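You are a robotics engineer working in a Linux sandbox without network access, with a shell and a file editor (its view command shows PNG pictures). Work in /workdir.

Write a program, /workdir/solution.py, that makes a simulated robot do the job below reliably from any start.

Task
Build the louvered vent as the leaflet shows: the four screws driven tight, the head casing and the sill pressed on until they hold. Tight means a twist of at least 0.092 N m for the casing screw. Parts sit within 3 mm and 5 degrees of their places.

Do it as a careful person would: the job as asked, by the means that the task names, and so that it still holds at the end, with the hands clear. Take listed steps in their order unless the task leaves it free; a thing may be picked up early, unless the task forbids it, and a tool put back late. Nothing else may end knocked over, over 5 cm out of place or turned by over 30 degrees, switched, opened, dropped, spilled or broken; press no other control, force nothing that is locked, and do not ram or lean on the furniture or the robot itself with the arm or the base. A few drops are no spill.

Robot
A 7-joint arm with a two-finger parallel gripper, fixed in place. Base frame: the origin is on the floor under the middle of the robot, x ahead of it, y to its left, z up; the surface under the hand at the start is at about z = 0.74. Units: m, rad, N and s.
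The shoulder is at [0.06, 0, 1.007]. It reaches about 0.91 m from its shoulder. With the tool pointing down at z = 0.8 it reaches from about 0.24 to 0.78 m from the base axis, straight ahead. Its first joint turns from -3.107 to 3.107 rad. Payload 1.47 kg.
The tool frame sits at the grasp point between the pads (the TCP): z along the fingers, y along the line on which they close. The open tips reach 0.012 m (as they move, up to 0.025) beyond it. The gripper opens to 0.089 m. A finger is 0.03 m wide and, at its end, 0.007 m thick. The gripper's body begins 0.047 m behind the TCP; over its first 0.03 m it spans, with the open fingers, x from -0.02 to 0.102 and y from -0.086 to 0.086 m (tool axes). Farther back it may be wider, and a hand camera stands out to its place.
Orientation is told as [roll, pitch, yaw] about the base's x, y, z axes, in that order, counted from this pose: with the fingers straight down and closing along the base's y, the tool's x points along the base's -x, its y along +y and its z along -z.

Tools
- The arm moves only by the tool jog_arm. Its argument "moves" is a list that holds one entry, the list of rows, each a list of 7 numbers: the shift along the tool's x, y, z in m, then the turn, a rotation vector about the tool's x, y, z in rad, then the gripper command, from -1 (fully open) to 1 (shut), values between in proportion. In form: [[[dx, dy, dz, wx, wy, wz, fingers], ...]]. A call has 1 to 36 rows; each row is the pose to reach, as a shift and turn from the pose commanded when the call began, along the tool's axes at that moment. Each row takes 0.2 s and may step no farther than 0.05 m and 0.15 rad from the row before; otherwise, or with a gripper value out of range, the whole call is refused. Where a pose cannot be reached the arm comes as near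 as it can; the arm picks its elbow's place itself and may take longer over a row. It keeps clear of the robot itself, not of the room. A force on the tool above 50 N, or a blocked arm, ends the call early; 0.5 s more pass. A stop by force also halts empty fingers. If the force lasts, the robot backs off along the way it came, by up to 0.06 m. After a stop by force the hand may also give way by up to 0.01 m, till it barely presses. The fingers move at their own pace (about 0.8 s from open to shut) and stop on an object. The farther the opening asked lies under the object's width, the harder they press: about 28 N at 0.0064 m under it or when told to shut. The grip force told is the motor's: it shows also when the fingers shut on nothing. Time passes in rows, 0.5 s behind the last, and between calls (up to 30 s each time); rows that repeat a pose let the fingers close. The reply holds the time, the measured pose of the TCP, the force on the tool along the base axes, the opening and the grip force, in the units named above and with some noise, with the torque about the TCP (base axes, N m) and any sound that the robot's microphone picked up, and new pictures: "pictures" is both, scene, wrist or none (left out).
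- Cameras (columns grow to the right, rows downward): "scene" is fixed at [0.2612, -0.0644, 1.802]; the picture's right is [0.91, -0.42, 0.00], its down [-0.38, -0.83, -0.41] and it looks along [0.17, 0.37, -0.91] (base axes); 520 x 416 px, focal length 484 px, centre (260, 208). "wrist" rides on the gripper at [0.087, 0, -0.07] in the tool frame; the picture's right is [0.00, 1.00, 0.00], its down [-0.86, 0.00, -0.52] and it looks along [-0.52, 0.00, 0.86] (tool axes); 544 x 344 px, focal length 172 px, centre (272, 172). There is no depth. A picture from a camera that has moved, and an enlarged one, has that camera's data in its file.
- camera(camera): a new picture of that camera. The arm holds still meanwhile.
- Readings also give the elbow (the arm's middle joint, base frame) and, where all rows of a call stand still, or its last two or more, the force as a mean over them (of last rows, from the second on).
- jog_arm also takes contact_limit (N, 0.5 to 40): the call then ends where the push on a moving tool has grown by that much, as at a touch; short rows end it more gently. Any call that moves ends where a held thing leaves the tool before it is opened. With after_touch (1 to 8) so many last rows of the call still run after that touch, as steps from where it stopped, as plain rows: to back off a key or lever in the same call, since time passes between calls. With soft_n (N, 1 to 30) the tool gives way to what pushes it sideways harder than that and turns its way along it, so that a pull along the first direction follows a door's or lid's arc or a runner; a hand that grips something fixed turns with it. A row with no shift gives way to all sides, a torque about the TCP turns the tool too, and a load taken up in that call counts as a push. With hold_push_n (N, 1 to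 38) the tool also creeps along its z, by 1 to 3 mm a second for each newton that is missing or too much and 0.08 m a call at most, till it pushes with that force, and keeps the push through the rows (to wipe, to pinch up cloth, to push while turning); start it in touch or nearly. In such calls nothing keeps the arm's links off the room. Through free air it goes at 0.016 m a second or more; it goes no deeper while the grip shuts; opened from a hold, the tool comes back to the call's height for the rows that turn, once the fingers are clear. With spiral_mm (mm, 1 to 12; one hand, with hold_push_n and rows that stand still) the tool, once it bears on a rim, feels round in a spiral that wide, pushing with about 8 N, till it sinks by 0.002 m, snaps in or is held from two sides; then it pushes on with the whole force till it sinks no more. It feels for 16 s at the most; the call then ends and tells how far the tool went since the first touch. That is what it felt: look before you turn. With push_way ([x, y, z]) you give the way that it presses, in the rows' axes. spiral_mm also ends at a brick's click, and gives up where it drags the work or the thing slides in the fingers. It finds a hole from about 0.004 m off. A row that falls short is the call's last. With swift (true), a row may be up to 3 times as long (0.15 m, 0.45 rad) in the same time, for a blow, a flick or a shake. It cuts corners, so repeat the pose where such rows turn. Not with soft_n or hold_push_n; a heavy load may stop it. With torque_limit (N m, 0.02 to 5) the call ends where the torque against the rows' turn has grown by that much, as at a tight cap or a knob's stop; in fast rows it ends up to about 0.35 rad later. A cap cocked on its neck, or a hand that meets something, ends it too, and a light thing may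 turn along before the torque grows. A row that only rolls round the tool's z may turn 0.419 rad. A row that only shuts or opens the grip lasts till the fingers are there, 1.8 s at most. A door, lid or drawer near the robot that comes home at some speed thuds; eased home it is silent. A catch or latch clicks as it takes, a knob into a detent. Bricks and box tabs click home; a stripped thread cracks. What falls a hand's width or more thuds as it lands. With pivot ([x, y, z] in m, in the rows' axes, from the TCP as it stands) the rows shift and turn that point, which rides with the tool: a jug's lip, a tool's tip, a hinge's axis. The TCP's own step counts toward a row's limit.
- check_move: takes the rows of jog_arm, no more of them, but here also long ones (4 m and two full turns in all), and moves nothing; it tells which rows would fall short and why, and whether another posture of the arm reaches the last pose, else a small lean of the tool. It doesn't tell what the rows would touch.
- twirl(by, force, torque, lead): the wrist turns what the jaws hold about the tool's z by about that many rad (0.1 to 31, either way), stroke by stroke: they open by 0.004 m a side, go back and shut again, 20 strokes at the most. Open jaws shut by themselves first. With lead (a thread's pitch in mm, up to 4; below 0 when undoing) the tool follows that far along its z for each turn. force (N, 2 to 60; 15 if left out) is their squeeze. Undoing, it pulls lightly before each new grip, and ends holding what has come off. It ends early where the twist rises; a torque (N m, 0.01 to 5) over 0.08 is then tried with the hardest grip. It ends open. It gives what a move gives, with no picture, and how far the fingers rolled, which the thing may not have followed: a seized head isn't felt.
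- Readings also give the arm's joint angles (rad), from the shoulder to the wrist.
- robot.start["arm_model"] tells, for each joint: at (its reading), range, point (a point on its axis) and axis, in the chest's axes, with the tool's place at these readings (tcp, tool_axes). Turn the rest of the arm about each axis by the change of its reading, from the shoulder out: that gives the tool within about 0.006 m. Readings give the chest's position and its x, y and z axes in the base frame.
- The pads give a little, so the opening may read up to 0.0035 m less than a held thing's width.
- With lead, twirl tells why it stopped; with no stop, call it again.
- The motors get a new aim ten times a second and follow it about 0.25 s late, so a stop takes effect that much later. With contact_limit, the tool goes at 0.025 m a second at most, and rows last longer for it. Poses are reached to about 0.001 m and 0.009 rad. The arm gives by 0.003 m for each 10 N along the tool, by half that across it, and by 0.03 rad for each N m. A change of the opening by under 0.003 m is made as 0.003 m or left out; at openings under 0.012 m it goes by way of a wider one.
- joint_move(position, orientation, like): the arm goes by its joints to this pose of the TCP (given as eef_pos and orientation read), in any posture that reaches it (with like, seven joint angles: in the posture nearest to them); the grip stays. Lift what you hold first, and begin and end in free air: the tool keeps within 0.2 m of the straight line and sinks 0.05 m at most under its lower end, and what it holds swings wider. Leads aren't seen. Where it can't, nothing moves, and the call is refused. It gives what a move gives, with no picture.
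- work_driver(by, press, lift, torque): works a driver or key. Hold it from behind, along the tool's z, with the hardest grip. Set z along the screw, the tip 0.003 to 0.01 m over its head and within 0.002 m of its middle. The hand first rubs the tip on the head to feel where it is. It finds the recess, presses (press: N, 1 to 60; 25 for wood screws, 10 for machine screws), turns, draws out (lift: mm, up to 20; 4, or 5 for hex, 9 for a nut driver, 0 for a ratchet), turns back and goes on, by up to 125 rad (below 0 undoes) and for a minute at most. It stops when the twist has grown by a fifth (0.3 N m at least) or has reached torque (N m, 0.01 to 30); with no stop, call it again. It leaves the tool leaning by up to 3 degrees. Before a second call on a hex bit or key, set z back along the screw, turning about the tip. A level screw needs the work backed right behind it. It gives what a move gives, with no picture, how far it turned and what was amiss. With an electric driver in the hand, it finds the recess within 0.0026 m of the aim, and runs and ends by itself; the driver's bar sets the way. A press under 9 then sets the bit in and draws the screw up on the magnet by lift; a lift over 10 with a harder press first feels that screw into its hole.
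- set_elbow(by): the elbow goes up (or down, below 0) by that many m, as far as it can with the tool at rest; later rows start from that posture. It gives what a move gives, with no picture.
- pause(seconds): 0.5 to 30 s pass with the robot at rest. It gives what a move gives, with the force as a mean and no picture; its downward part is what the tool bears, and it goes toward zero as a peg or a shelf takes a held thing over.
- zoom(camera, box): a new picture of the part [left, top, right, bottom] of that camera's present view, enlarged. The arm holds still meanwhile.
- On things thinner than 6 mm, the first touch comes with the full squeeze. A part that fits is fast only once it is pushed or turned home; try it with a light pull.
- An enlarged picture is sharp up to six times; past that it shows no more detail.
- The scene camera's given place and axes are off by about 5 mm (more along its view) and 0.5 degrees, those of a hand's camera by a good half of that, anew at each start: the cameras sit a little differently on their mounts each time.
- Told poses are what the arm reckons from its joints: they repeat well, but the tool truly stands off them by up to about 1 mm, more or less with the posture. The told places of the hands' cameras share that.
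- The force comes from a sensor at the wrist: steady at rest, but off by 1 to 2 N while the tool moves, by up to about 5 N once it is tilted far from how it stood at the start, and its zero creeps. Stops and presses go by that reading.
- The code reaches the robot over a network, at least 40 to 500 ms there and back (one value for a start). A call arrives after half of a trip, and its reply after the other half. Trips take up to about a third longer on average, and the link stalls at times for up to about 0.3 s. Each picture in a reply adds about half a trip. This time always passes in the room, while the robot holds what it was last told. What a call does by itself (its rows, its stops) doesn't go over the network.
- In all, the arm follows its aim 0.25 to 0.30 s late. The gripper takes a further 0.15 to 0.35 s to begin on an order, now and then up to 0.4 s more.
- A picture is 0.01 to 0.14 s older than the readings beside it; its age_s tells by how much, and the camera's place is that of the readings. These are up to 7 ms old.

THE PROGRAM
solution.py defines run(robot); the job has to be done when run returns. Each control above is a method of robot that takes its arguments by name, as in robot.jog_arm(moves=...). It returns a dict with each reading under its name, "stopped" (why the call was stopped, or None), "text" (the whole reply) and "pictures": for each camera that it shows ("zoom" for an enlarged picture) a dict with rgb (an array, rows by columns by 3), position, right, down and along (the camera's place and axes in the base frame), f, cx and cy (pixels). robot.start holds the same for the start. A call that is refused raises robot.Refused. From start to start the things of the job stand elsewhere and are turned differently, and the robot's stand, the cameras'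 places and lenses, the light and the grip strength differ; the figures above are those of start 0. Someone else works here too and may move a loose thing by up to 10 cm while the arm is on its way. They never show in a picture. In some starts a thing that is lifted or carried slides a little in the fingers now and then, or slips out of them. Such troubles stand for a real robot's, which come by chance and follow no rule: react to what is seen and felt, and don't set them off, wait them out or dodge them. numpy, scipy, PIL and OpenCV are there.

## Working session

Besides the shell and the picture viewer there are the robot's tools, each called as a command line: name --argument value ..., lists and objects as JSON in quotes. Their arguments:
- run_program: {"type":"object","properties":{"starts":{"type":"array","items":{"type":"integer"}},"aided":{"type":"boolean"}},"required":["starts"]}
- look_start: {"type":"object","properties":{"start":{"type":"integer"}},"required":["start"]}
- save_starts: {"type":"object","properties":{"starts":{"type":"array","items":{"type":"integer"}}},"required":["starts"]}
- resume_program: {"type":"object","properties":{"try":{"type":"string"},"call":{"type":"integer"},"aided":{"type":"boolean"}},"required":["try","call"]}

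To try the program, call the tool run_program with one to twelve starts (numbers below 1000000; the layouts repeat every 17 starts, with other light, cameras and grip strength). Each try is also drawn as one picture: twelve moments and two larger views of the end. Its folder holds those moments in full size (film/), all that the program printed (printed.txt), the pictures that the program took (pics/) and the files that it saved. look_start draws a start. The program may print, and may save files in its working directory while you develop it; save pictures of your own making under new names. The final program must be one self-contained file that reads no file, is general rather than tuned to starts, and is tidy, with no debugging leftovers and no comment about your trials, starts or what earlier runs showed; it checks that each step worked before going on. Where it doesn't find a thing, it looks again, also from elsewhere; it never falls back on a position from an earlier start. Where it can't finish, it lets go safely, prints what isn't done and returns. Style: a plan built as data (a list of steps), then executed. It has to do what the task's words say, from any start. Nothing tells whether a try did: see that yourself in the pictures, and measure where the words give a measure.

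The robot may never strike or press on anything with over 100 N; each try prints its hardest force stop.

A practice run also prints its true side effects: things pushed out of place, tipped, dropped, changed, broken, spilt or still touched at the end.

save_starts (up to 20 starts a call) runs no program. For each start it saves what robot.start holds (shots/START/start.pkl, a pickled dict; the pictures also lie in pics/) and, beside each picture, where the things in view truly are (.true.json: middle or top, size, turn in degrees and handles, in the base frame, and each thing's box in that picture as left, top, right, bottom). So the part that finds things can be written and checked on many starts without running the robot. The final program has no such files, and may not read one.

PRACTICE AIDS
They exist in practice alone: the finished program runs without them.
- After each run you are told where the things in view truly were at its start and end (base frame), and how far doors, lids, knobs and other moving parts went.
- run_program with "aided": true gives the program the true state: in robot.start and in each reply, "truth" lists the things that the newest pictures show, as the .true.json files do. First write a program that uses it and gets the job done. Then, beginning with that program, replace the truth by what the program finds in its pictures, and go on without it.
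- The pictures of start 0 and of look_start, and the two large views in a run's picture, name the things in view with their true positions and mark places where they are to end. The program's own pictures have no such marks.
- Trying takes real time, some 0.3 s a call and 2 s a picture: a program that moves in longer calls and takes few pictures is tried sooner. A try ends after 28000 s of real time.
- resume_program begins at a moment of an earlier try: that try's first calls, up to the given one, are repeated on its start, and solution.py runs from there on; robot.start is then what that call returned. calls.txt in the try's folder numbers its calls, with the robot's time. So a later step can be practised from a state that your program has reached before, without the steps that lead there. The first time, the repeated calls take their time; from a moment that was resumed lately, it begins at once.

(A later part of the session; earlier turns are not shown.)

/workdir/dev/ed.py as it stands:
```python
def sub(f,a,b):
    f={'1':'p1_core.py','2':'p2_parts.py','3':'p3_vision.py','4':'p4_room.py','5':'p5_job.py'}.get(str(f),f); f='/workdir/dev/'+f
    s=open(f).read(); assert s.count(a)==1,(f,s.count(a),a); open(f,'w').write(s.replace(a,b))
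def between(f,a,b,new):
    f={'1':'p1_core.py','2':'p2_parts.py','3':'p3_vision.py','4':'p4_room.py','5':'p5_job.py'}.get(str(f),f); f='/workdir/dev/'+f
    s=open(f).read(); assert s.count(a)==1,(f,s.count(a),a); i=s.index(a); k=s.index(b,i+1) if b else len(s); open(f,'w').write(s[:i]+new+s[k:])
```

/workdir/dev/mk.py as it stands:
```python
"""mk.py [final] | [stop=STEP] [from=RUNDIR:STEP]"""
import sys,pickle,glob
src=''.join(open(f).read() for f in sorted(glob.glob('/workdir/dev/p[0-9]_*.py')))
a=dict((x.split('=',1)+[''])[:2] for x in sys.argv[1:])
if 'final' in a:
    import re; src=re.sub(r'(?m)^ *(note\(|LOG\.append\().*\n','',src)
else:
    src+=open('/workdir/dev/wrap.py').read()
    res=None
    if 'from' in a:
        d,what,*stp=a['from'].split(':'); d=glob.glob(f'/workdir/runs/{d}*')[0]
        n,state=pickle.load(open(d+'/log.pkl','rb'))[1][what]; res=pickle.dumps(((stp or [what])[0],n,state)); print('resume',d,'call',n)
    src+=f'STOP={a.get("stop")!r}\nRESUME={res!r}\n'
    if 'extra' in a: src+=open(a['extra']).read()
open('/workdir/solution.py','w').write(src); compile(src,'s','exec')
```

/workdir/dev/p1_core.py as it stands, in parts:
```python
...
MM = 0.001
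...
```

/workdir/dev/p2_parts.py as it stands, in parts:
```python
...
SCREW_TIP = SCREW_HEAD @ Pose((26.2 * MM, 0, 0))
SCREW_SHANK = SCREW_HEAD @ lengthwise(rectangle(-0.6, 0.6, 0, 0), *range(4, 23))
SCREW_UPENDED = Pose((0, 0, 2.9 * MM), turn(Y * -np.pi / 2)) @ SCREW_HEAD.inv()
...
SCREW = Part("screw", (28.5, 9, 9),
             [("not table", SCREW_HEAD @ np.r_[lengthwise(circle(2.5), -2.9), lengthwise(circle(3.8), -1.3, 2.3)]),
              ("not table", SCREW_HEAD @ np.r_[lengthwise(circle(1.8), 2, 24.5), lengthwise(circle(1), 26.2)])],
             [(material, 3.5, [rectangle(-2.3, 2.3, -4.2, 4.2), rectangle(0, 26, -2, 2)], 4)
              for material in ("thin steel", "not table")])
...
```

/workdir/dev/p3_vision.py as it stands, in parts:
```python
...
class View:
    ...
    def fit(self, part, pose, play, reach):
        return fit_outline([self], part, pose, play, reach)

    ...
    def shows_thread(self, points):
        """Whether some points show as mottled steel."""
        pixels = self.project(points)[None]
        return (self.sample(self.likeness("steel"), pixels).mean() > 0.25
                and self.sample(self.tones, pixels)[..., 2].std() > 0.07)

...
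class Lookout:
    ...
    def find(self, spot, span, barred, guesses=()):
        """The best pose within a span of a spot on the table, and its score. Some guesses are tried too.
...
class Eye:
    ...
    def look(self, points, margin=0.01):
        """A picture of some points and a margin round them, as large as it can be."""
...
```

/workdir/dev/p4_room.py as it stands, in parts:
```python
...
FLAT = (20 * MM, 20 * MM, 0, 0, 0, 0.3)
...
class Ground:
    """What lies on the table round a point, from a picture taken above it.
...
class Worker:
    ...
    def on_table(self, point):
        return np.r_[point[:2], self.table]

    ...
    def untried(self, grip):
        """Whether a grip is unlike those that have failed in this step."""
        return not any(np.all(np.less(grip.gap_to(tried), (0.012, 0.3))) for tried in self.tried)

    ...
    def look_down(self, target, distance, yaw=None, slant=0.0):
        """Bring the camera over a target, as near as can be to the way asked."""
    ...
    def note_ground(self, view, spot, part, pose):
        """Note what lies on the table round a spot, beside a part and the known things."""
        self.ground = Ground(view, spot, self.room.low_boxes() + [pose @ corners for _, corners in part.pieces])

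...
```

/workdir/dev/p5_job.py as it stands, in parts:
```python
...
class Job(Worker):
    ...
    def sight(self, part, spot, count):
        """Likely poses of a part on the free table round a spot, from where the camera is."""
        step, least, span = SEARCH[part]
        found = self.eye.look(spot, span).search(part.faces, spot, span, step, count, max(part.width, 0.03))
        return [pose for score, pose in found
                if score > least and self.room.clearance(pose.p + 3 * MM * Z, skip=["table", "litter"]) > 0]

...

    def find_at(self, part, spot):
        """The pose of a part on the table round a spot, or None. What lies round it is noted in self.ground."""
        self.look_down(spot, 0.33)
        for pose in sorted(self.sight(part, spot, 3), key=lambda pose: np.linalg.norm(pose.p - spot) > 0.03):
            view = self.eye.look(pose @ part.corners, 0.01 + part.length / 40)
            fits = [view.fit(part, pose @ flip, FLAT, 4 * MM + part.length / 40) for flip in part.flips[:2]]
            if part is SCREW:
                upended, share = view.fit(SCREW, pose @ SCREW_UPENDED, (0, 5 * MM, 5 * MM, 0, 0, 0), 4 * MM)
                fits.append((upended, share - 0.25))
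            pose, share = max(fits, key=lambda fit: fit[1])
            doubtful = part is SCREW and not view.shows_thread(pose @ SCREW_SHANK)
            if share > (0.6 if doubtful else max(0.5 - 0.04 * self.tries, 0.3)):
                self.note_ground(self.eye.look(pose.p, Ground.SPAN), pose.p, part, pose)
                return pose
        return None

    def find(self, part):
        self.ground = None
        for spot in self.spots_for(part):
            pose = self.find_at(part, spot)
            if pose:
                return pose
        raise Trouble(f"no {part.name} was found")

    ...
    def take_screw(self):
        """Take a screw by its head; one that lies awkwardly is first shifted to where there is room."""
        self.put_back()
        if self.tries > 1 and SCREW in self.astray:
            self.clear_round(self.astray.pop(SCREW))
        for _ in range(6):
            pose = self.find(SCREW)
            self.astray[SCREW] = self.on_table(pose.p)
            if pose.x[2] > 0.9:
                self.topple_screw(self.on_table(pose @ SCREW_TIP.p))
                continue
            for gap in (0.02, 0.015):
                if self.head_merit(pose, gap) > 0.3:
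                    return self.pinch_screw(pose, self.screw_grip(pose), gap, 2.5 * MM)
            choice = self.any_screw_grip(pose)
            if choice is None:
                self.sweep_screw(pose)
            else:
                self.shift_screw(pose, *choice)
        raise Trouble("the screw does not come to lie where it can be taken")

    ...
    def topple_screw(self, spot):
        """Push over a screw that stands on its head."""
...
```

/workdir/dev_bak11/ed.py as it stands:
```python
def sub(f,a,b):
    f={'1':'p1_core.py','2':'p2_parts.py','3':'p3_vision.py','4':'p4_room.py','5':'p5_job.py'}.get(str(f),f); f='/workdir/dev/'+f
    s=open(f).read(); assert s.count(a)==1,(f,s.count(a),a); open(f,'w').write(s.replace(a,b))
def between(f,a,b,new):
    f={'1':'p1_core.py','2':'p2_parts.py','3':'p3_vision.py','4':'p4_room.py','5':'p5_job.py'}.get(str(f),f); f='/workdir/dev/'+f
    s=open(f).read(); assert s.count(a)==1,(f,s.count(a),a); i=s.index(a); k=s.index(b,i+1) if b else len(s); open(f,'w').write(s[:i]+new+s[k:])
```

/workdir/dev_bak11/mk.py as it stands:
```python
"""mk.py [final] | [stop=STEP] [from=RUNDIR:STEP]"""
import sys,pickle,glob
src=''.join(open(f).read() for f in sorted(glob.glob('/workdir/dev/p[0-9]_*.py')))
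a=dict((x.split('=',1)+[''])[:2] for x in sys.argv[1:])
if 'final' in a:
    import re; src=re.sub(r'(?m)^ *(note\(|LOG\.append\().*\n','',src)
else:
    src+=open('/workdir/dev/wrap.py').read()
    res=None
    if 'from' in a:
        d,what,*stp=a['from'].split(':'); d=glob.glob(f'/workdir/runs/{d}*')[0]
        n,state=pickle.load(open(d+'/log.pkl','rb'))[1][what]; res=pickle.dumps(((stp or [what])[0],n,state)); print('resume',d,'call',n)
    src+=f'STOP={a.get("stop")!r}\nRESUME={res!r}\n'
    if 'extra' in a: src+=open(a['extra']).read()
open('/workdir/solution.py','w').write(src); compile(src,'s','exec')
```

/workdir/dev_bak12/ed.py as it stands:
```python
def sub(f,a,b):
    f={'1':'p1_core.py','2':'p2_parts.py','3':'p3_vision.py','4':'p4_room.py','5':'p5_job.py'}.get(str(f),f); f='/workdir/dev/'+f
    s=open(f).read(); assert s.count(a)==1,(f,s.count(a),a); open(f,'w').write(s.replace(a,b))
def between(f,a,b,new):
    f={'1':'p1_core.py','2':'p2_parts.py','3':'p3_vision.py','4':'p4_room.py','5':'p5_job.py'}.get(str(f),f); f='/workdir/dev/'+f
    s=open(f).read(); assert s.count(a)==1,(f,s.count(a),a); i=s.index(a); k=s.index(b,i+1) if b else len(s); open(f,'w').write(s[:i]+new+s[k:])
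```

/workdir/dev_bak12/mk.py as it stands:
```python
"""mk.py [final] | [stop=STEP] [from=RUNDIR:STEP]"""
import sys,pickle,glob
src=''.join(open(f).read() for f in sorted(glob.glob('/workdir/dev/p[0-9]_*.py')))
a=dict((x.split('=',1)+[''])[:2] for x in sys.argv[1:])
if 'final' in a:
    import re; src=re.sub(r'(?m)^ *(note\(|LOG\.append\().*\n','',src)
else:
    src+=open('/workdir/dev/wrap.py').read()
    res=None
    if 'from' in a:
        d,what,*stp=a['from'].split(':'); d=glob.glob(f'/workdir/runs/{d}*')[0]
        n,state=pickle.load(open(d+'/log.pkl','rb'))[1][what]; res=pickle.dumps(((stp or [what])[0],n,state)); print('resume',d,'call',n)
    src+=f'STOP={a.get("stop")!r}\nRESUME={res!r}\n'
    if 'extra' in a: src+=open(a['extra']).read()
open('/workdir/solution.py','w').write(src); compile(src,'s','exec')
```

```bash
cd /workdir; for x in 187:296 193:321 194:330 197:299; do s=${x%:*}; n=${x#*:}; echo "-- $s"; awk -F'[][]' -v n=$n '$2>=n-10 && $2<=n+6' runs/121_start$s/log.txt | grep -v "search\|UNWIND" | cut -c1-170; done
```

```text
-- 187
[286]    fit screw share 1.00 at [ 184.2 -172.1    0. ] d [-0.1 -0.6  0. ] [0.  0.  0.3]
[286]    fit screw share 0.51 at [ 207.3 -171.4    0. ] d [0.1 0.3 0. ] [0.  0.  0.9]
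[286]    fit screw share 0.71 at [ 188.9 -171.5    3.3] d [ 0.   0.  -0.2] [0. 0. 0.]
[287]    PINCH 0.02 0.0 54.99999999999999
[290]    fit screw share 0.90 at [ 184. -172.    0.] d [-0.2  0.1  0. ] [ 0.   0.  -0.4]
[292]     jog_arm {'contact_limit': 2} stop: stopped in row 7: touch [] F [-0.6, -0.7, -0.2] M [0.02, -0.08, 0.11] gap 0.02 z 0.7661
[292]    feel short 3.1 tcp [ 172.8 -172.7   26.4] q [ 0.5  0.5  0.4  2.2 -1.4  1.2  2.7]
[294]    closed to 0.0
[295]    shut screw False 20.0 tool z [ 82.   1. -57.]
[296] PRINT stand screw 1: the fingers missed the screw
[300]    fit screw share 0.96 at [ 150.1 -116.6    0. ] d [0.7 0.1 0. ] [0.  0.  0.8]
[300]    fit screw share 0.56 at [ 170.8 -126.3    0. ] d [-0.5 -0.7  0. ] [0.  0.  2.5]
[300]    fit screw share 0.61 at [ 155.8 -119.3    3.6] d [ 0.   0.2 -2.5] [0. 0. 0.]
[301]    PINCH 0.028452365234813988 -25.0 0.0
-- 193
[311]    fit screw share 1.00 at [497.3 -54.3   0. ] d [-0.8  0.   0. ] [0.  0.  1.8]
[311]    fit screw share 0.46 at [475.  -47.4   0. ] d [ 0.5 -0.9  0. ] [0. 0. 2.]
[311]    fit screw share 0.72 at [492.3 -52.6   3.3] d [-0.   0.1 -0. ] [0. 0. 0.]
[312]    PINCH 0.02 0.0 0.0
[315]    fit screw share 0.62 at [496.9 -54.2   0. ] d [0.4 0.1 0. ] [0.  0.  0.2]
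[317]     jog_arm {'contact_limit': 2} stop: stopped in row 7: touch [] F [-0.2, -0.1, 0.7] M [0.02, -0.07, 0.01] gap 0.0201 z 0.7655
[317]    feel short 3.9 tcp [497.2 -53.9  25.8] q [-0.   1.   0.2  1.1 -0.2  1.  -1.9]
[319]    closed to 0.0
[320]    shut screw False 20.1 tool z [   0.    0. -100.]
[321] PRINT stand screw 2: the fingers missed the screw
[325]    fit screw share 0.80 at [414.8  24.6   0. ] d [ 0.4 -0.6  0. ] [0.  0.  3.5]
[325]    fit screw share 0.56 at [417.6   2.1   0. ] d [ 0.1 -1.   0. ] [0.  0.  4.8]
[325]    fit screw share 0.21 at [414.4  21.3   3.3] d [-0.  -1.2  0.8] [0. 0. 0.]
[326]    PINCH 0.02 0.0 0.0
-- 194
[320]    fit screw share 0.84 at [ 292.1 -208.3    0. ] d [0.5 0.4 0. ] [ 0.   0.  -2.8]
[320]    fit screw share 0.50 at [ 301.9 -229.2    0. ] d [-0.5  0.4  0. ] [ 0.   0.  -1.2]
[320]    fit screw share 0.78 at [ 294.8 -212.     3.4] d [ 0.   1.1 -0.6] [0. 0. 0.]
[321]    PINCH 0.028452365234813988 25.0 0.0
[324]    fit screw share 0.66 at [ 291.9 -208.2    0. ] d [-0.1 -0.2  0. ] [ 0.   0.  -0.2]
[326]     jog_arm {'contact_limit': 2} stop: stopped in row 7: touch [] F [-0.3, 0.1, 0.5] M [0.01, -0.03, 0.01] gap 0.0288 z 0.7648
[326]    feel short 2.4 tcp [ 301.3 -219.6   24.4] q [ 0.2  0.3 -0.3  2.3  0.2  0.5  1.3]
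[328]    closed to 0.0
[329]    shut screw False 28.8 tool z [   0.   -0. -100.]
[330] PRINT stand screw 2: the fingers missed the screw
[334]    fit screw share 0.93 at [ 385.7 -222.7    0. ] d [ 0.7 -1.4  0. ] [0.  0.  5.6]
[334]    fit screw share 0.45 at [ 364.9 -232.7    0. ] d [-0.6 -0.4  0. ] [0.  0.  4.1]
[334]    fit screw share 0.29 at [ 380.7 -224.8    3.5] d [ 0.  -1.3 -1.6] [0. 0. 0.]
[335]    PINCH 0.02 0.0 0.0
-- 197
[289]    fit screw share 0.86 at [ 519.9 -123.5    0. ] d [-0.1 -0.3  0. ] [ 0.   0.  -0.8]
[289]    fit screw share 0.51 at [ 542.9 -123.1    0. ] d [0.3 0.3 0. ] [0.  0.  0.8]
[289]    fit screw share 1.00 at [ 525.1 -123.5    3.4] d [ 0.  -0.3 -0.5] [0. 0. 0.]
[290]    PINCH 0.02 0.0 0.0
[293]    fit screw share 0.97 at [ 519.4 -123.6    0. ] d [-0.5 -0.1  0. ] [0. 0. 0.]
[295]     jog_arm {'contact_limit': 2} stop: stopped in row 7: touch [] F [0.2, 0.0, 0.7] M [-0.02, 0.01, 0.01] gap 0.0198 z 0.7646
[295]    feel short 3.8 tcp [ 520.3 -123.3   25.8] q [-0.1  1.  -0.   1.1  0.   1.   0.7]
[297]    closed to 0.0
[298]    shut screw False 18.9 tool z [   0.    0. -100.]
[299] PRINT stand screw 1: the fingers missed the screw
[303]    fit screw share 0.92 at [ 491.7 -123.3    0. ] d [ 0.3 -0.1  0. ] [ 0.   0.  -0.8]
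[303]    fit screw share 0.50 at [ 491.  -100.2    0. ] d [-0.3  0.6  0. ] [ 0.   0.  -1.2]
[303]    fit screw share 0.71 at [ 491.5 -118.2    3.4] d [ 0.  -0.2 -0.9] [0. 0. 0.]
[304]    PINCH 0.02 0.0 54.99999999999999
```

```bash
cd /workdir/dev; cat > e_.py <<'E'
from ed import *
between(5,'    def find_at(self, part, spot):','    def find(self, part):','''    def fit_screw(self, view, guess, lying, share):
        """The pose of a screw, which may stand on its head instead of lying, and how far it can be trusted."""
        if share < 0.5:
            upended, fitting = view.fit(SCREW, guess @ SCREW_UPENDED, (0, 5 * MM, 5 * MM, 0, 0, 0), 4 * MM)
            if fitting > 0.85 and self.untried(upended):
                return upended, fitting
        return lying, share if share > 0.6 or view.shows_thread(lying @ SCREW_SHANK) else 0

    def find_at(self, part, spot):
        """The pose of a part on the table round a spot, or None. What lies round it is noted in self.ground."""
        self.look_down(spot, 0.33)
        for guess in sorted(self.sight(part, spot, 3), key=lambda pose: np.linalg.norm(pose.p - spot) > 0.03):
            view = self.eye.look(guess @ part.corners, 0.01 + part.length / 40)
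            fits = [view.fit(part, guess @ flip, FLAT, 4 * MM + part.length / 40) for flip in part.flips[:2]]
            pose, share = max(fits, key=lambda fit: fit[1])
            if part is SCREW:
                pose, share = self.fit_screw(view, guess, pose, share)
            if share > max(0.5 - 0.04 * self.tries, 0.3):
                self.note_ground(self.eye.look(pose.p, Ground.SPAN), pose.p, part, pose)
                return pose
        return None

''')
sub(5,'''                self.topple_screw(self.on_table(pose @ SCREW_TIP.p))
''','''                self.tried.append(pose)
                self.topple_screw(self.on_table(pose @ SCREW_TIP.p))
''')
E
python3 e_.py; python3 mk.py
```

```text
(no output)
```

run_program --starts '[191,198,199,200,201,202,203,204,205,206,207,208]'

```text
start 191: the program ran to its end; ended at 1151 s after 669 calls; force stops 0; side effects: none; picture: runs/122_start191/film.png
truly, at the start (base frame, m): louver slat middle [0.126, 0.409, 0.774], turned 45.0 degrees; louver slat middle [0.146, 0.429, 0.774], turned 45.0 degrees; louver slat middle [0.165, 0.448, 0.774], turned 45.0 degrees; louver slat middle [0.185, 0.468, 0.774], turned 45.0 degrees; louver slat middle [0.205, 0.488, 0.774], turned 45.0 degrees; louver slat middle [0.225, 0.508, 0.774], turned 45.0 degrees; louver slat middle [0.245, 0.528, 0.774], turned 45.0 degrees; louver slat middle [0.264, 0.547, 0.774], turned 45.0 degrees; louver slat middle [0.284, 0.567, 0.774], turned 45.0 degrees; side casing middle [0.31, 0.173, 0.746], turned -39.0 degrees; side casing middle [0.379, 0.218, 0.746], turned -45.0 degrees; head casing middle [0.54, 0.049, 0.755], turned 116.0 degrees; dark sill middle [0.633, -0.005, 0.753], turned -37.0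 degrees
truly, at the end (base frame, m): louver slat middle [0.385, 0.402, 0.767], turned 135.0 degrees; louver slat middle [0.543, 0.243, 0.767], turned -45.0 degrees; louver slat middle [0.523, 0.263, 0.767], turned -45.0 degrees; louver slat middle [0.504, 0.283, 0.767], turned -45.0 degrees; louver slat middle [0.484, 0.303, 0.767], turned -45.0 degrees; louver slat middle [0.464, 0.323, 0.767], turned -45.0 degrees; louver slat middle [0.444, 0.342, 0.767], turned -45.0 degrees; louver slat middle [0.424, 0.362, 0.767], turned -45.0 degrees; louver slat middle [0.404, 0.382, 0.767], turned -45.0 degrees; side casing middle [0.411, 0.27, 0.796], turned 135.0 degrees; side casing middle [0.516, 0.374, 0.796], turned 135.0 degrees; head casing middle [0.581, 0.205, 0.805], turned -45.0 degrees; dark sill middle [0.353, 0.432, 0.804], turned -45.0 degrees; vent frame middle [0.464, 0.322, 0.769], turned -45.0 degrees; electric cross screwdriver middle [0.677, 0.178, 0.899], turned -44.0 degrees; way bar (green end pushed in: it drives in; red: o middle [0.673, 0.175, 0.848], slid to 0.005 (shut -0.005, open 0.005)
truly, parts that move: way bar (green end pushed in: it drives in; red: o slides from -5 (shut) to 5 (open) mm: 5 at the start, 5 to 5 on the way, 5 at the end; electric cross screwdriver shaft turns from 0 (shut) to 360 (open) degrees: -0.3 at the start, -7519.8 to -0.3 on the way, -7519.8 at the end
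[377] stand screw 2: the screw slipped out of the fingers
[669] The vent is built.

start 198: the program ran to its end; ended at 1131 s after 558 calls; force stops 0; side effects: none; picture: runs/122_start198/film.png
truly, at the start (base frame, m): louver slat middle [0.161, 0.373, 0.774], turned 45.0 degrees; louver slat middle [0.181, 0.393, 0.774], turned 45.0 degrees; louver slat middle [0.201, 0.413, 0.774], turned 45.0 degrees; louver slat middle [0.221, 0.433, 0.774], turned 45.0 degrees; louver slat middle [0.241, 0.452, 0.774], turned 45.0 degrees; louver slat middle [0.26, 0.472, 0.774], turned 45.0 degrees; louver slat middle [0.28, 0.492, 0.774], turned 45.0 degrees; louver slat middle [0.3, 0.512, 0.774], turned 45.0 degrees; louver slat middle [0.32, 0.532, 0.774], turned 45.0 degrees; side casing middle [0.321, 0.152, 0.746], turned -50.0 degrees; side casing middle [0.369, 0.213, 0.746], turned -45.0 degrees; head casing middle [0.598, 0.023, 0.755], turned -43.0 degrees; dark sill middle [0.669, -0.022, 0.753], turned -31.0 degrees; casing screw middle [0.809, -0.027, 0.743], turned 123.0 degrees; casing screw middle [0.719, -0.115, 0.743], turned -155.0 degrees; vent frame middle [0.499, 0.286, 0.769], turned -45.0 degrees
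truly, at the end (base frame, m): louver slat middle [0.42, 0.366, 0.767], turned 135.0 degrees; louver slat middle [0.578, 0.207, 0.767], turned 135.0 degrees; louver slat middle [0.558, 0.227, 0.767], turned -45.0 degrees; louver slat middle [0.539, 0.248, 0.767], turned -45.0 degrees; louver slat middle [0.519, 0.267, 0.767], turned -45.0 degrees; louver slat middle [0.499, 0.287, 0.767], turned -45.0 degrees; louver slat middle [0.479, 0.306, 0.767], turned -45.0 degrees; louver slat middle [0.46, 0.327, 0.767], turned -45.0 degrees; louver slat middle [0.439, 0.346, 0.767], turned -45.0 degrees; side casing middle [0.447, 0.234, 0.796], turned -45.0 degrees; side casing middle [0.551, 0.339, 0.796], turned 135.0 degrees; head casing middle [0.616, 0.17, 0.805], turned -45.0 degrees; dark sill middle [0.389, 0.397, 0.804], turned -45.0 degrees; casing screw middle [0.521, 0.16, 0.793], turned 1.0 degrees; vent frame middle [0.499, 0.287, 0.769], turned -45.0 degrees; vent leaflet middle [0.69, 0.464, 0.873], turned -49.0 degrees
truly, parts that move: way bar (green end pushed in: it drives in; red: o slides from -5 (shut) to 5 (open) mm: 5 at the start, 5 to 5 on the way, 5 at the end
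[558] The vent is built.

start 199: the program ran to its end; ended at 1110 s after 596 calls; force stops 0; side effects: none; picture: runs/122_start199/film.png
truly, at the start (base frame, m): louver slat middle [0.161, 0.373, 0.774], turned 45.0 degrees; louver slat middle [0.181, 0.393, 0.774], turned 45.0 degrees; louver slat middle [0.201, 0.413, 0.774], turned 45.0 degrees; louver slat middle [0.221, 0.433, 0.774], turned 45.0 degrees; louver slat middle [0.241, 0.452, 0.774], turned 45.0 degrees; louver slat middle [0.26, 0.472, 0.774], turned 45.0 degrees; louver slat middle [0.28, 0.492, 0.774], turned 45.0 degrees; louver slat middle [0.3, 0.512, 0.774], turned 45.0 degrees; louver slat middle [0.32, 0.532, 0.774], turned 45.0 degrees; side casing middle [0.302, 0.157, 0.746], turned -45.0 degrees; side casing middle [0.439, 0.146, 0.746], turned -42.0 degrees; head casing middle [0.587, -0.011, 0.755], turned -49.0 degrees; dark sill middle [0.643, -0.035, 0.753], turned -45.0 degrees; vent frame middle [0.499, 0.286, 0.769], turned -45.0 degrees
truly, at the end (base frame, m): louver slat middle [0.42, 0.366, 0.767], turned 135.0 degrees; louver slat middle [0.578, 0.207, 0.767], turned 135.0 degrees; louver slat middle [0.559, 0.228, 0.767], turned -45.0 degrees; louver slat middle [0.539, 0.247, 0.767], turned -45.0 degrees; louver slat middle [0.519, 0.267, 0.767], turned -45.0 degrees; louver slat middle [0.499, 0.287, 0.767], turned -45.0 degrees; louver slat middle [0.479, 0.306, 0.767], turned -45.0 degrees; louver slat middle [0.459, 0.326, 0.767], turned -45.0 degrees; louver slat middle [0.44, 0.346, 0.767], turned -45.0 degrees; side casing middle [0.447, 0.234, 0.796], turned -45.0 degrees; side casing middle [0.552, 0.339, 0.796],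 turned 135.0 degrees; head casing middle [0.616, 0.17, 0.805], turned -45.0 degrees; dark sill middle [0.389, 0.397, 0.804], turned -45.0 degrees; vent frame middle [0.499, 0.286, 0.769], turned -45.0 degrees; electric cross screwdriver middle [0.7, 0.144, 0.899], turned -37.0 degrees; way bar (green end pushed in: it drives in; red: o middle [0.697, 0.14, 0.848], slid to 0.005 (shut -0.005, open 0.005)
truly, parts that move: way bar (green end pushed in: it drives in; red: o slides from -5 (shut) to 5 (open) mm: 5 at the start, 5 to 5 on the way, 5 at the end; electric cross screwdriver shaft turns from 0 (shut) to 360 (open) degrees: -0 at the start, -7470.8 to -0 on the way, -7470.8 at the end
[416] stand screw 4: the fingers missed the screw
[596] The vent is built.

start 200: the program ran to its end; ended at 949 s after 573 calls; force stops 0; side effects: none; picture: runs/122_start200/film.png
truly, at the start (base frame, m): louver slat middle [0.055, 0.479, 0.774], turned 45.0 degrees; louver slat middle [0.075, 0.499, 0.774], turned 45.0 degrees; louver slat middle [0.095, 0.519, 0.774], turned 45.0 degrees; louver slat middle [0.115, 0.539, 0.774], turned 45.0 degrees; louver slat middle [0.134, 0.559, 0.774], turned 45.0 degrees; louver slat middle [0.154, 0.578, 0.774], turned 45.0 degrees; louver slat middle [0.174, 0.598, 0.774], turned 45.0 degrees; louver slat middle [0.194, 0.618, 0.774], turned 45.0 degrees; louver slat middle [0.214, 0.638, 0.774], turned 45.0 degrees; side casing middle [0.254, 0.204, 0.746], turned -48.0 degrees; side casing middle [0.3, 0.302, 0.746], turned -46.0 degrees; head casing middle [0.48, 0.165, 0.755], turned -45.0 degrees; dark sill middle [0.551, 0.045, 0.753], turned -39.0 degrees; electric cross screwdriver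 middle [0.629, 0.278, 0.899], turned -55.0 degrees; cross screwdriver middle [0.678, 0.21, 0.841], turned -55.0 degrees; vent frame middle [0.393, 0.392, 0.769], turned -45.0 degrees
truly, at the end (base frame, m): louver slat middle [0.314, 0.473, 0.767], turned -45.0 degrees; louver slat middle [0.472, 0.314, 0.767], turned -45.0 degrees; louver slat middle [0.452, 0.334, 0.767], turned -45.0 degrees; louver slat middle [0.432, 0.353, 0.767], turned -45.0 degrees; louver slat middle [0.413, 0.373, 0.767], turned -45.0 degrees; louver slat middle [0.393, 0.393, 0.767], turned -45.0 degrees; louver slat middle [0.373, 0.413, 0.767], turned -45.0 degrees; louver slat middle [0.353, 0.433, 0.767], turned -45.0 degrees; louver slat middle [0.334, 0.453, 0.767], turned -45.0 degrees; side casing middle [0.445, 0.445, 0.796], turned 135.0 degrees; side casing middle [0.34, 0.341, 0.796], turned 135.0 degrees; head casing middle [0.51, 0.276, 0.805], turned -45.0 degrees; dark sill middle [0.283, 0.503, 0.804], turned -45.0 degrees; casing screw middle [0.415, 0.266, 0.793], turned -16.0 degrees; vent frame middle [0.393, 0.393, 0.769], turned -45.0 degrees; electric cross screwdriver middle [0.631, 0.276, 0.899], turned -55.0 degrees
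truly, parts that move: way bar (green end pushed in: it drives in; red: o slides from -5 (shut) to 5 (open) mm: 5 at the start, 5 to 5 on the way, 5 at the end; electric cross screwdriver shaft turns from 0 (shut) to 360 (open) degrees: 0 at the start, -7537.9 to 0 on the way, -7537.9 at the end
[573] The vent is built.

start 201: the program ran to its end; ended at 1151 s after 642 calls; force stops 0; side effects: none; picture: runs/122_start201/film.png
truly, at the start (base frame, m): louver slat middle [0.232, 0.515, 0.774], turned 45.0 degrees; louver slat middle [0.252, 0.535, 0.774], turned 45.0 degrees; louver slat middle [0.272, 0.554, 0.774], turned 45.0 degrees; louver slat middle [0.291, 0.574, 0.774], turned 45.0 degrees; louver slat middle [0.311, 0.594, 0.774], turned 45.0 degrees; louver slat middle [0.331, 0.614, 0.774], turned 45.0 degrees; louver slat middle [0.351, 0.633, 0.774], turned 45.0 degrees; louver slat middle [0.371, 0.653, 0.774], turned 45.0 degrees; louver slat middle [0.39, 0.673, 0.774], turned 45.0 degrees; side casing middle [0.426, 0.254, 0.746], turned -41.0 degrees; side casing middle [0.458, 0.363, 0.746], turned -41.0 degrees; head casing middle [0.659, 0.18, 0.755], turned 154.0 degrees; dark sill middle [0.765, 0.113, 0.753], turned -43.0 degrees
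truly, at the end (base frame, m): louver slat middle [0.491, 0.508, 0.767], turned -45.0 degrees; louver slat middle [0.648, 0.349, 0.767], turned -45.0 degrees; louver slat middle [0.629, 0.369, 0.767], turned -45.0 degrees; louver slat middle [0.609, 0.388, 0.767], turned -45.0 degrees; louver slat middle [0.589, 0.408, 0.767], turned -45.0 degrees; louver slat middle [0.57, 0.429, 0.767], turned -45.0 degrees; louver slat middle [0.55, 0.448, 0.767], turned -45.0 degrees; louver slat middle [0.529, 0.467, 0.767], turned -45.0 degrees; louver slat middle [0.51, 0.488, 0.767], turned -45.0 degrees; side casing middle [0.517, 0.376, 0.796], turned -45.0 degrees; side casing middle [0.622, 0.481, 0.796], turned -45.0 degrees; head casing middle [0.687, 0.311, 0.805], turned -45.0 degrees; dark sill middle [0.459, 0.538, 0.804], turned -45.0 degrees; vent frame middle [0.57, 0.428, 0.769], turned -45.0 degrees; electric cross screwdriver middle [0.87, 0.306, 0.899], turned -81.0 degrees; vent leaflet middle [0.73, 0.651, 0.873], turned -41.0 degrees
truly, parts that move: way bar (green end pushed in: it drives in; red: o slides from -5 (shut) to 5 (open) mm: 5 at the start, 5 to 5 on the way, 5 at the end; electric cross screwdriver shaft turns from 0 (shut) to 360 (open) degrees: -0.2 at the start, -5632.4 to -0.2 on the way, -5632.4 at the end
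[236] far side casing: the side casing is no longer seen where it was
[642] The vent is built.

start 202: the program ran to its end; ended at 1168 s after 626 calls; force stops 0; side effects: none; picture: runs/122_start202/film.png
truly, at the start (base frame, m): louver slat middle [0.328, 0.2, 0.774], turned 0.0 degrees; louver slat middle [0.356, 0.2, 0.774], turned 0.0 degrees; louver slat middle [0.384, 0.2, 0.774], turned 0.0 degrees; louver slat middle [0.412, 0.2, 0.774], turned 0.0 degrees; louver slat middle [0.44, 0.2, 0.774], turned 0.0 degrees; louver slat middle [0.468, 0.2, 0.774], turned 0.0 degrees; louver slat middle [0.496, 0.2, 0.774], turned 0.0 degrees; louver slat middle [0.524, 0.2, 0.774], turned 0.0 degrees; louver slat middle [0.552, 0.2, 0.774], turned 0.0 degrees; side casing middle [0.289, -0.032, 0.746], turned -87.0 degrees; side casing middle [0.379, -0.128, 0.746], turned -95.0 degrees; head casing middle [0.363, -0.357, 0.755], turned -79.0 degrees; dark sill middle [0.38, -0.43, 0.753], turned -90.0 degrees; casing screw middle [0.267, -0.505, 0.743], turned 129.0 degrees; casing screw middle [0.289, -0.561, 0.743], turned -105.0 degrees; casing screw middle [0.497, -0.524, 0.743], turned -75.0 degrees
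truly, at the end (base frame, m): louver slat middle [0.506, 0.013, 0.767], turned 90.0 degrees; louver slat middle [0.506, -0.211, 0.767], turned 90.0 degrees; louver slat middle [0.505, -0.183, 0.767], turned 90.0 degrees; louver slat middle [0.506, -0.155, 0.767], turned 90.0 degrees; louver slat middle [0.506, -0.127, 0.767], turned -90.0 degrees; louver slat middle [0.505, -0.099, 0.767], turned -90.0 degrees; louver slat middle [0.506, -0.071, 0.767], turned -90.0 degrees; louver slat middle [0.505, -0.043, 0.767], turned -90.0 degrees; louver slat middle [0.506, -0.015, 0.767], turned -90.0 degrees; side casing middle [0.58, -0.099, 0.796], turned 90.0 degrees; side casing middle [0.432, -0.099, 0.796], turned 90.0 degrees; head casing middle [0.506, -0.265, 0.805], turned -90.0 degrees; dark sill middle [0.506, 0.056, 0.804], turned -90.0 degrees; vent frame middle [0.506, -0.1, 0.769], turned -90.0 degrees; vent leaflet middle [0.75, -0.08, 0.873], turned -83.0 degrees; electric cross screwdriver middle [0.585, -0.406, 0.899], turned -54.0 degrees
truly, parts that move: way bar (green end pushed in: it drives in; red: o slides from -5 (shut) to 5 (open) mm: 5 at the start, 5 to 5 on the way, 5 at the end
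[626] The vent is built.

start 203: the program ran to its end; ended at 1249 s after 669 calls; force stops 0; side effects: none; picture: runs/122_start203/film.png
truly, at the start (base frame, m): louver slat middle [0.161, 0.515, 0.774], turned 45.0 degrees; louver slat middle [0.181, 0.535, 0.774], turned 45.0 degrees; louver slat middle [0.201, 0.554, 0.774], turned 45.0 degrees; louver slat middle [0.221, 0.574, 0.774], turned 45.0 degrees; louver slat middle [0.24, 0.594, 0.774], turned 45.0 degrees; louver slat middle [0.26, 0.614, 0.774], turned 45.0 degrees; louver slat middle [0.28, 0.634, 0.774], turned 45.0 degrees; louver slat middle [0.3, 0.653, 0.774], turned 45.0 degrees; louver slat middle [0.32, 0.673, 0.774], turned 45.0 degrees; side casing middle [0.312, 0.304, 0.746], turned -49.0 degrees; side casing middle [0.354, 0.383, 0.746], turned -45.0 degrees; head casing middle [0.582, 0.163, 0.755], turned -44.0 degrees; dark sill middle [0.643, 0.089, 0.753], turned -56.0 degrees; casing screw middle [0.719, 0.018, 0.743], turned -17.0 degrees; casing screw middle [0.473, 0.14, 0.743], turned -105.0 degrees; vent frame middle [0.499, 0.428, 0.769], turned -45.0 degrees
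truly, at the end (base frame, m): louver slat middle [0.42, 0.508, 0.767], turned -45.0 degrees; louver slat middle [0.578, 0.35, 0.767], turned -45.0 degrees; louver slat middle [0.558, 0.37, 0.767], turned -45.0 degrees; louver slat middle [0.538, 0.389, 0.767], turned -45.0 degrees; louver slat middle [0.518, 0.409, 0.767], turned -45.0 degrees; louver slat middle [0.498, 0.429, 0.767], turned -45.0 degrees; louver slat middle [0.479, 0.449, 0.767], turned -45.0 degrees; louver slat middle [0.459, 0.468, 0.767], turned -45.0 degrees; louver slat middle [0.439, 0.488, 0.767], turned -45.0 degrees; side casing middle [0.446, 0.376, 0.796], turned 135.0 degrees; side casing middle [0.551, 0.481, 0.796], turned 135.0 degrees; head casing middle [0.615, 0.312, 0.805], turned -45.0 degrees; dark sill middle [0.388, 0.539, 0.804], turned -45.0 degrees; vent frame middle [0.499, 0.429, 0.769], turned -45.0 degrees; vent leaflet middle [0.677, 0.589, 0.873], turned -57.0 degrees; electric cross screwdriver middle [0.807, 0.282, 0.899], turned -84.0 degrees
truly, parts that move: way bar (green end pushed in: it drives in; red: o slides from -5 (shut) to 5 (open) mm: 5 at the start, 5 to 5 on the way, 5 at the end
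[341] stand screw 2: the fingers missed the screw
[414] stand screw 3: the screw slipped out of the fingers
[669] The vent is built.

start 204: the program ran to its end; ended at 1078 s after 605 calls; force stops 0; side effects: none; picture: runs/122_start204/film.png
truly, at the start (base frame, m): louver slat middle [0.126, 0.55, 0.774], turned 45.0 degrees; louver slat middle [0.146, 0.57, 0.774], turned 45.0 degrees; louver slat middle [0.166, 0.59, 0.774], turned 45.0 degrees; louver slat middle [0.185, 0.609, 0.774], turned 45.0 degrees; louver slat middle [0.205, 0.629, 0.774], turned 45.0 degrees; louver slat middle [0.225, 0.649, 0.774], turned 45.0 degrees; louver slat middle [0.245, 0.669, 0.774], turned 45.0 degrees; louver slat middle [0.265, 0.689, 0.774], turned 45.0 degrees; louver slat middle [0.284, 0.708, 0.774], turned 45.0 degrees; side casing middle [0.297, 0.303, 0.746], turned -45.0 degrees; side casing middle [0.331, 0.399, 0.746], turned 135.0 degrees; head casing middle [0.563, 0.205, 0.755], turned -46.0 degrees; dark sill middle [0.608, 0.11, 0.753], turned 138.0 degrees; electric cross screwdriver middle [0.75, 0.338, 0.899], turned -26.0 degrees; vent frame middle [0.463, 0.463, 0.769], turned -45.0 degrees
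truly, at the end (base frame, m): louver slat middle [0.384, 0.544, 0.767], turned -45.0 degrees; louver slat middle [0.543, 0.385, 0.767], turned -45.0 degrees; louver slat middle [0.523, 0.405, 0.767], turned -45.0 degrees; louver slat middle [0.503, 0.424, 0.767], turned -45.0 degrees; louver slat middle [0.483, 0.444, 0.767], turned -45.0 degrees; louver slat middle [0.463, 0.464, 0.767], turned -45.0 degrees; louver slat middle [0.444, 0.484, 0.767], turned -45.0 degrees; louver slat middle [0.424, 0.504, 0.767], turned -45.0 degrees; louver slat middle [0.404, 0.524, 0.767], turned -45.0 degrees; side casing middle [0.411, 0.411, 0.796], turned -45.0 degrees; side casing middle [0.515, 0.516, 0.796], turned -45.0 degrees; head casing middle [0.58, 0.347, 0.805], turned -45.0 degrees; dark sill middle [0.353, 0.574, 0.804], turned 135.0 degrees; vent frame middle [0.463, 0.464, 0.769], turned -45.0 degrees; electric cross screwdriver middle [0.749, 0.338, 0.899], turned -26.0 degrees; vent leaflet middle [0.569, 0.7, 0.873], turned -46.0 degrees
truly, parts that move: way bar (green end pushed in: it drives in; red: o slides from -5 (shut) to 5 (open) mm: 5 at the start, 5 to 5 on the way, 5 at the end; electric cross screwdriver shaft turns from 0 (shut) to 360 (open) degrees: -1863.1 at the start, -7455.4 to -1863.1 on the way, -7455.4 at the end
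[605] The vent is built.

start 205: the program ran to its end; ended at 1304 s after 702 calls; force stops 0; side effects: none; picture: runs/122_start205/film.png
truly, at the start (base frame, m): louver slat middle [0.055, 0.55, 0.774], turned 45.0 degrees; louver slat middle [0.075, 0.57, 0.774], turned 45.0 degrees; louver slat middle [0.095, 0.59, 0.774], turned 45.0 degrees; louver slat middle [0.115, 0.61, 0.774], turned 45.0 degrees; louver slat middle [0.134, 0.629, 0.774], turned 45.0 degrees; louver slat middle [0.154, 0.649, 0.774], turned 45.0 degrees; louver slat middle [0.174, 0.669, 0.774], turned 45.0 degrees; louver slat middle [0.194, 0.689, 0.774], turned 45.0 degrees; louver slat middle [0.214, 0.708, 0.774], turned 45.0 degrees; side casing middle [0.229, 0.303, 0.746], turned -43.0 degrees; side casing middle [0.344, 0.324, 0.746], turned 136.0 degrees; head casing middle [0.478, 0.186, 0.755], turned -44.0 degrees; dark sill middle [0.77, 0.156, 0.753], turned -14.0 degrees; casing screw middle [0.53, 0.166, 0.743], turned -175.0 degrees; casing screw middle [0.351, 0.155, 0.743], turned -99.0 degrees; electric cross screwdriver middle [0.613, 0.307, 0.899], turned -24.0 degrees
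truly, at the end (base frame, m): louver slat middle [0.313, 0.543, 0.767], turned -45.0 degrees; louver slat middle [0.452, 0.405, 0.767], turned -45.0 degrees; louver slat middle [0.472, 0.385, 0.767], turned 135.0 degrees; louver slat middle [0.432, 0.424, 0.767], turned -45.0 degrees; louver slat middle [0.412, 0.444, 0.767], turned -45.0 degrees; louver slat middle [0.392, 0.464, 0.767], turned -45.0 degrees; louver slat middle [0.373, 0.484, 0.767], turned -45.0 degrees; louver slat middle [0.352, 0.503, 0.767], turned -45.0 degrees; louver slat middle [0.333, 0.523, 0.767], turned -45.0 degrees; side casing middle [0.444, 0.516, 0.796], turned 135.0 degrees; side casing middle [0.34, 0.411, 0.796], turned 135.0 degrees; head casing middle [0.51, 0.347, 0.805], turned -45.0 degrees; dark sill middle [0.282, 0.573, 0.804], turned -45.0 degrees; vent frame middle [0.392, 0.463, 0.769], turned -45.0 degrees; electric cross screwdriver middle [0.61, 0.306, 0.899], turned -23.0 degrees; way bar (green end pushed in: it drives in; red: o middle [0.609, 0.302, 0.848], slid to 0.005 (shut -0.005, open 0.005)
truly, parts that move: way bar (green end pushed in: it drives in; red: o slides from -5 (shut) to 5 (open) mm: 5 at the start, 5 to 5 on the way, 5 at the end; electric cross screwdriver shaft turns from 0 (shut) to 360 (open) degrees: 0.1 at the start, -7412.7 to 0.1 on the way, -7412.7 at the end
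[175] slat 7: the slat does not go into its grooves
[201] slat 7: the slat cannot be put in as it is held
[217] slat 7: the arm was stopped on its way: stopped in row 3: the arm was blocked (arm near th
[229] slat 7: the arm was stopped on its way: stopped in row 3: the arm was blocked (arm near th
[242] slat 7: the arm was stopped on its way: stopped in row 3: the arm was blocked (arm near th
[420] stand screw 2: the screw is no longer seen where it was
[702] The vent is built.

start 206: the program ran to its end; ended at 1318 s after 698 calls; force stops 0; side effects: none; picture: runs/122_start206/film.png
truly, at the start (base frame, m): louver slat middle [0.197, 0.479, 0.774], turned 45.0 degrees; louver slat middle [0.216, 0.499, 0.774], turned 45.0 degrees; louver slat middle [0.236, 0.519, 0.774], turned 45.0 degrees; louver slat middle [0.256, 0.539, 0.774], turned 45.0 degrees; louver slat middle [0.276, 0.559, 0.774], turned 45.0 degrees; louver slat middle [0.296, 0.578, 0.774], turned 45.0 degrees; louver slat middle [0.315, 0.598, 0.774], turned 45.0 degrees; louver slat middle [0.335, 0.618, 0.774], turned 45.0 degrees; louver slat middle [0.355, 0.638, 0.774], turned 45.0 degrees; side casing middle [0.376, 0.235, 0.746], turned -45.0 degrees; side casing middle [0.365, 0.328, 0.746], turned -50.0 degrees; head casing middle [0.704, 0.172, 0.755], turned -45.0 degrees; dark sill middle [0.744, 0.078, 0.753], turned -50.0 degrees; casing screw middle [0.878, 0.094, 0.743], turned 100.0 degrees
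truly, at the end (base frame, m): louver slat middle [0.455, 0.472, 0.767], turned -45.0 degrees; louver slat middle [0.613, 0.314, 0.767], turned -45.0 degrees; louver slat middle [0.593, 0.333, 0.767], turned -45.0 degrees; louver slat middle [0.574, 0.353, 0.767], turned -45.0 degrees; louver slat middle [0.554, 0.373, 0.767], turned -45.0 degrees; louver slat middle [0.534, 0.393, 0.767], turned -45.0 degrees; louver slat middle [0.514, 0.413, 0.767], turned -45.0 degrees; louver slat middle [0.495, 0.433, 0.767], turned -45.0 degrees; louver slat middle [0.475, 0.453, 0.767], turned -45.0 degrees; side casing middle [0.587, 0.445, 0.796], turned 135.0 degrees; side casing middle [0.482, 0.341, 0.796], turned 135.0 degrees; head casing middle [0.651, 0.276, 0.805], turned -45.0 degrees; dark sill middle [0.424, 0.503, 0.804], turned -45.0 degrees; vent frame middle [0.534, 0.393, 0.769], turned -45.0 degrees; vent leaflet middle [0.633, 0.612, 0.873], turned -43.0 degrees; electric cross screwdriver middle [0.855, 0.287, 0.899], turned -19.0 degrees
truly, parts that move: way bar (green end pushed in: it drives in; red: o slides from -5 (shut) to 5 (open) mm: 5 at the start, 5 to 5 on the way, 5 at the end
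[262] near side casing: the side casing is no longer seen where it was
[399] stand screw 2: the screw slipped out of the fingers
[698] The vent is built.

start 207: the program ran to its end; ended at 1065 s after 628 calls; force stops 0; side effects: none; picture: runs/122_start207/film.png
truly, at the start (base frame, m): louver slat middle [0.197, 0.409, 0.774], turned 45.0 degrees; louver slat middle [0.216, 0.428, 0.774], turned 45.0 degrees; louver slat middle [0.236, 0.448, 0.774], turned 45.0 degrees; louver slat middle [0.256, 0.468, 0.774], turned 45.0 degrees; louver slat middle [0.276, 0.488, 0.774], turned 45.0 degrees; louver slat middle [0.296, 0.508, 0.774], turned 45.0 degrees; louver slat middle [0.315, 0.527, 0.774], turned 45.0 degrees; louver slat middle [0.335, 0.547, 0.774], turned 45.0 degrees; louver slat middle [0.355, 0.567, 0.774], turned 45.0 degrees; side casing middle [0.298, 0.242, 0.746], turned -41.0 degrees; side casing middle [0.408, 0.248, 0.746], turned -44.0 degrees; head casing middle [0.598, 0.069, 0.755], turned -34.0 degrees; dark sill middle [0.7, 0.01, 0.753], turned -43.0 degrees; casing screw middle [0.879, -0.081, 0.743], turned 13.0 degrees; casing screw middle [0.808, -0.049, 0.743], turned -38.0 degrees; vent frame middle [0.534, 0.322, 0.769], turned -45.0 degrees
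truly, at the end (base frame, m): louver slat middle [0.455, 0.401, 0.767], turned -45.0 degrees; louver slat middle [0.613, 0.243, 0.767], turned -45.0 degrees; louver slat middle [0.593, 0.263, 0.767], turned -45.0 degrees; louver slat middle [0.574, 0.283, 0.767], turned -45.0 degrees; louver slat middle [0.554, 0.302, 0.767], turned -45.0 degrees; louver slat middle [0.534, 0.322, 0.767], turned -45.0 degrees; louver slat middle [0.514, 0.342, 0.767], turned -45.0 degrees; louver slat middle [0.495, 0.362, 0.767], turned -45.0 degrees; louver slat middle [0.475, 0.382, 0.767], turned -45.0 degrees; side casing middle [0.586, 0.374, 0.796], turned -45.0 degrees; side casing middle [0.482, 0.27, 0.796], turned -45.0 degrees; head casing middle [0.651, 0.205, 0.805], turned -45.0 degrees; dark sill middle [0.424, 0.432, 0.804], turned -45.0 degrees; vent frame middle [0.534, 0.322, 0.769], turned -45.0 degrees; vent leaflet middle [0.654, 0.519, 0.873], turned -50.0 degrees; electric cross screwdriver middle [0.795, 0.174, 0.899], turned -49.0 degrees
truly, parts that move: way bar (green end pushed in: it drives in; red: o slides from -5 (shut) to 5 (open) mm: 5 at the start, 5 to 5 on the way, 5 at the end
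[237] near side casing: the side casing is no longer seen where it was
[628] The vent is built.

start 208: the program ran to its end; ended at 1208 s after 607 calls; force stops 0; side effects: none; picture: runs/122_start208/film.png
truly, at the start (base frame, m): louver slat middle [0.126, 0.409, 0.774], turned 45.0 degrees; louver slat middle [0.146, 0.428, 0.774], turned 45.0 degrees; louver slat middle [0.166, 0.448, 0.774], turned 45.0 degrees; louver slat middle [0.185, 0.468, 0.774], turned 45.0 degrees; louver slat middle [0.205, 0.488, 0.774], turned 45.0 degrees; louver slat middle [0.225, 0.508, 0.774], turned 45.0 degrees; louver slat middle [0.245, 0.527, 0.774], turned 45.0 degrees; louver slat middle [0.265, 0.547, 0.774], turned 45.0 degrees; louver slat middle [0.284, 0.567, 0.774], turned 45.0 degrees; side casing middle [0.31, 0.173, 0.746], turned -39.0 degrees; side casing middle [0.379, 0.218, 0.746], turned -45.0 degrees; head casing middle [0.54, 0.049, 0.755], turned 116.0 degrees; dark sill middle [0.633, -0.005, 0.753], turned -37.0 degrees; electric cross screwdriver middle [0.676, 0.179, 0.899], turned -44.0 degrees; way bar (green end pushed in: it drives in; red: o middle [0.673, 0.176, 0.848], slid to 0.005 (shut -0.005, open 0.005); vent frame middle [0.463, 0.322, 0.769], turned -45.0 degrees
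truly, at the end (base frame, m): louver slat middle [0.384, 0.401, 0.767], turned 135.0 degrees; louver slat middle [0.542, 0.243, 0.767], turned -45.0 degrees; louver slat middle [0.523, 0.263, 0.767], turned -45.0 degrees; louver slat middle [0.503, 0.283, 0.767], turned -45.0 degrees; louver slat middle [0.484, 0.303, 0.767], turned -45.0 degrees; louver slat middle [0.464, 0.323, 0.767], turned -45.0 degrees; louver slat middle [0.444, 0.343, 0.767], turned -45.0 degrees; louver slat middle [0.424, 0.362, 0.767], turned -45.0 degrees; louver slat middle [0.404, 0.381, 0.767], turned -45.0 degrees; side casing middle [0.412, 0.27, 0.796], turned -45.0 degrees; side casing middle [0.516, 0.375, 0.796], turned -45.0 degrees; head casing middle [0.58, 0.205, 0.805], turned -45.0 degrees; dark sill middle [0.353, 0.432, 0.804], turned -45.0 degrees; vent frame middle [0.464, 0.322, 0.769], turned -45.0 degrees; electric cross screwdriver middle [0.677, 0.179, 0.899], turned -43.0 degrees; way bar (green end pushed in: it drives in; red: o middle [0.672, 0.175, 0.849], slid to 0.005 (shut -0.005, open 0.005)
truly, parts that move: way bar (green end pushed in: it drives in; red: o slides from -5 (shut) to 5 (open) mm: 5 at the start, 5 to 5 on the way, 5 at the end; electric cross screwdriver shaft turns from 0 (shut) to 360 (open) degrees: 0 at the start, -7519.2 to 0 on the way, -7519.2 at the end
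[607] The vent is built.
```

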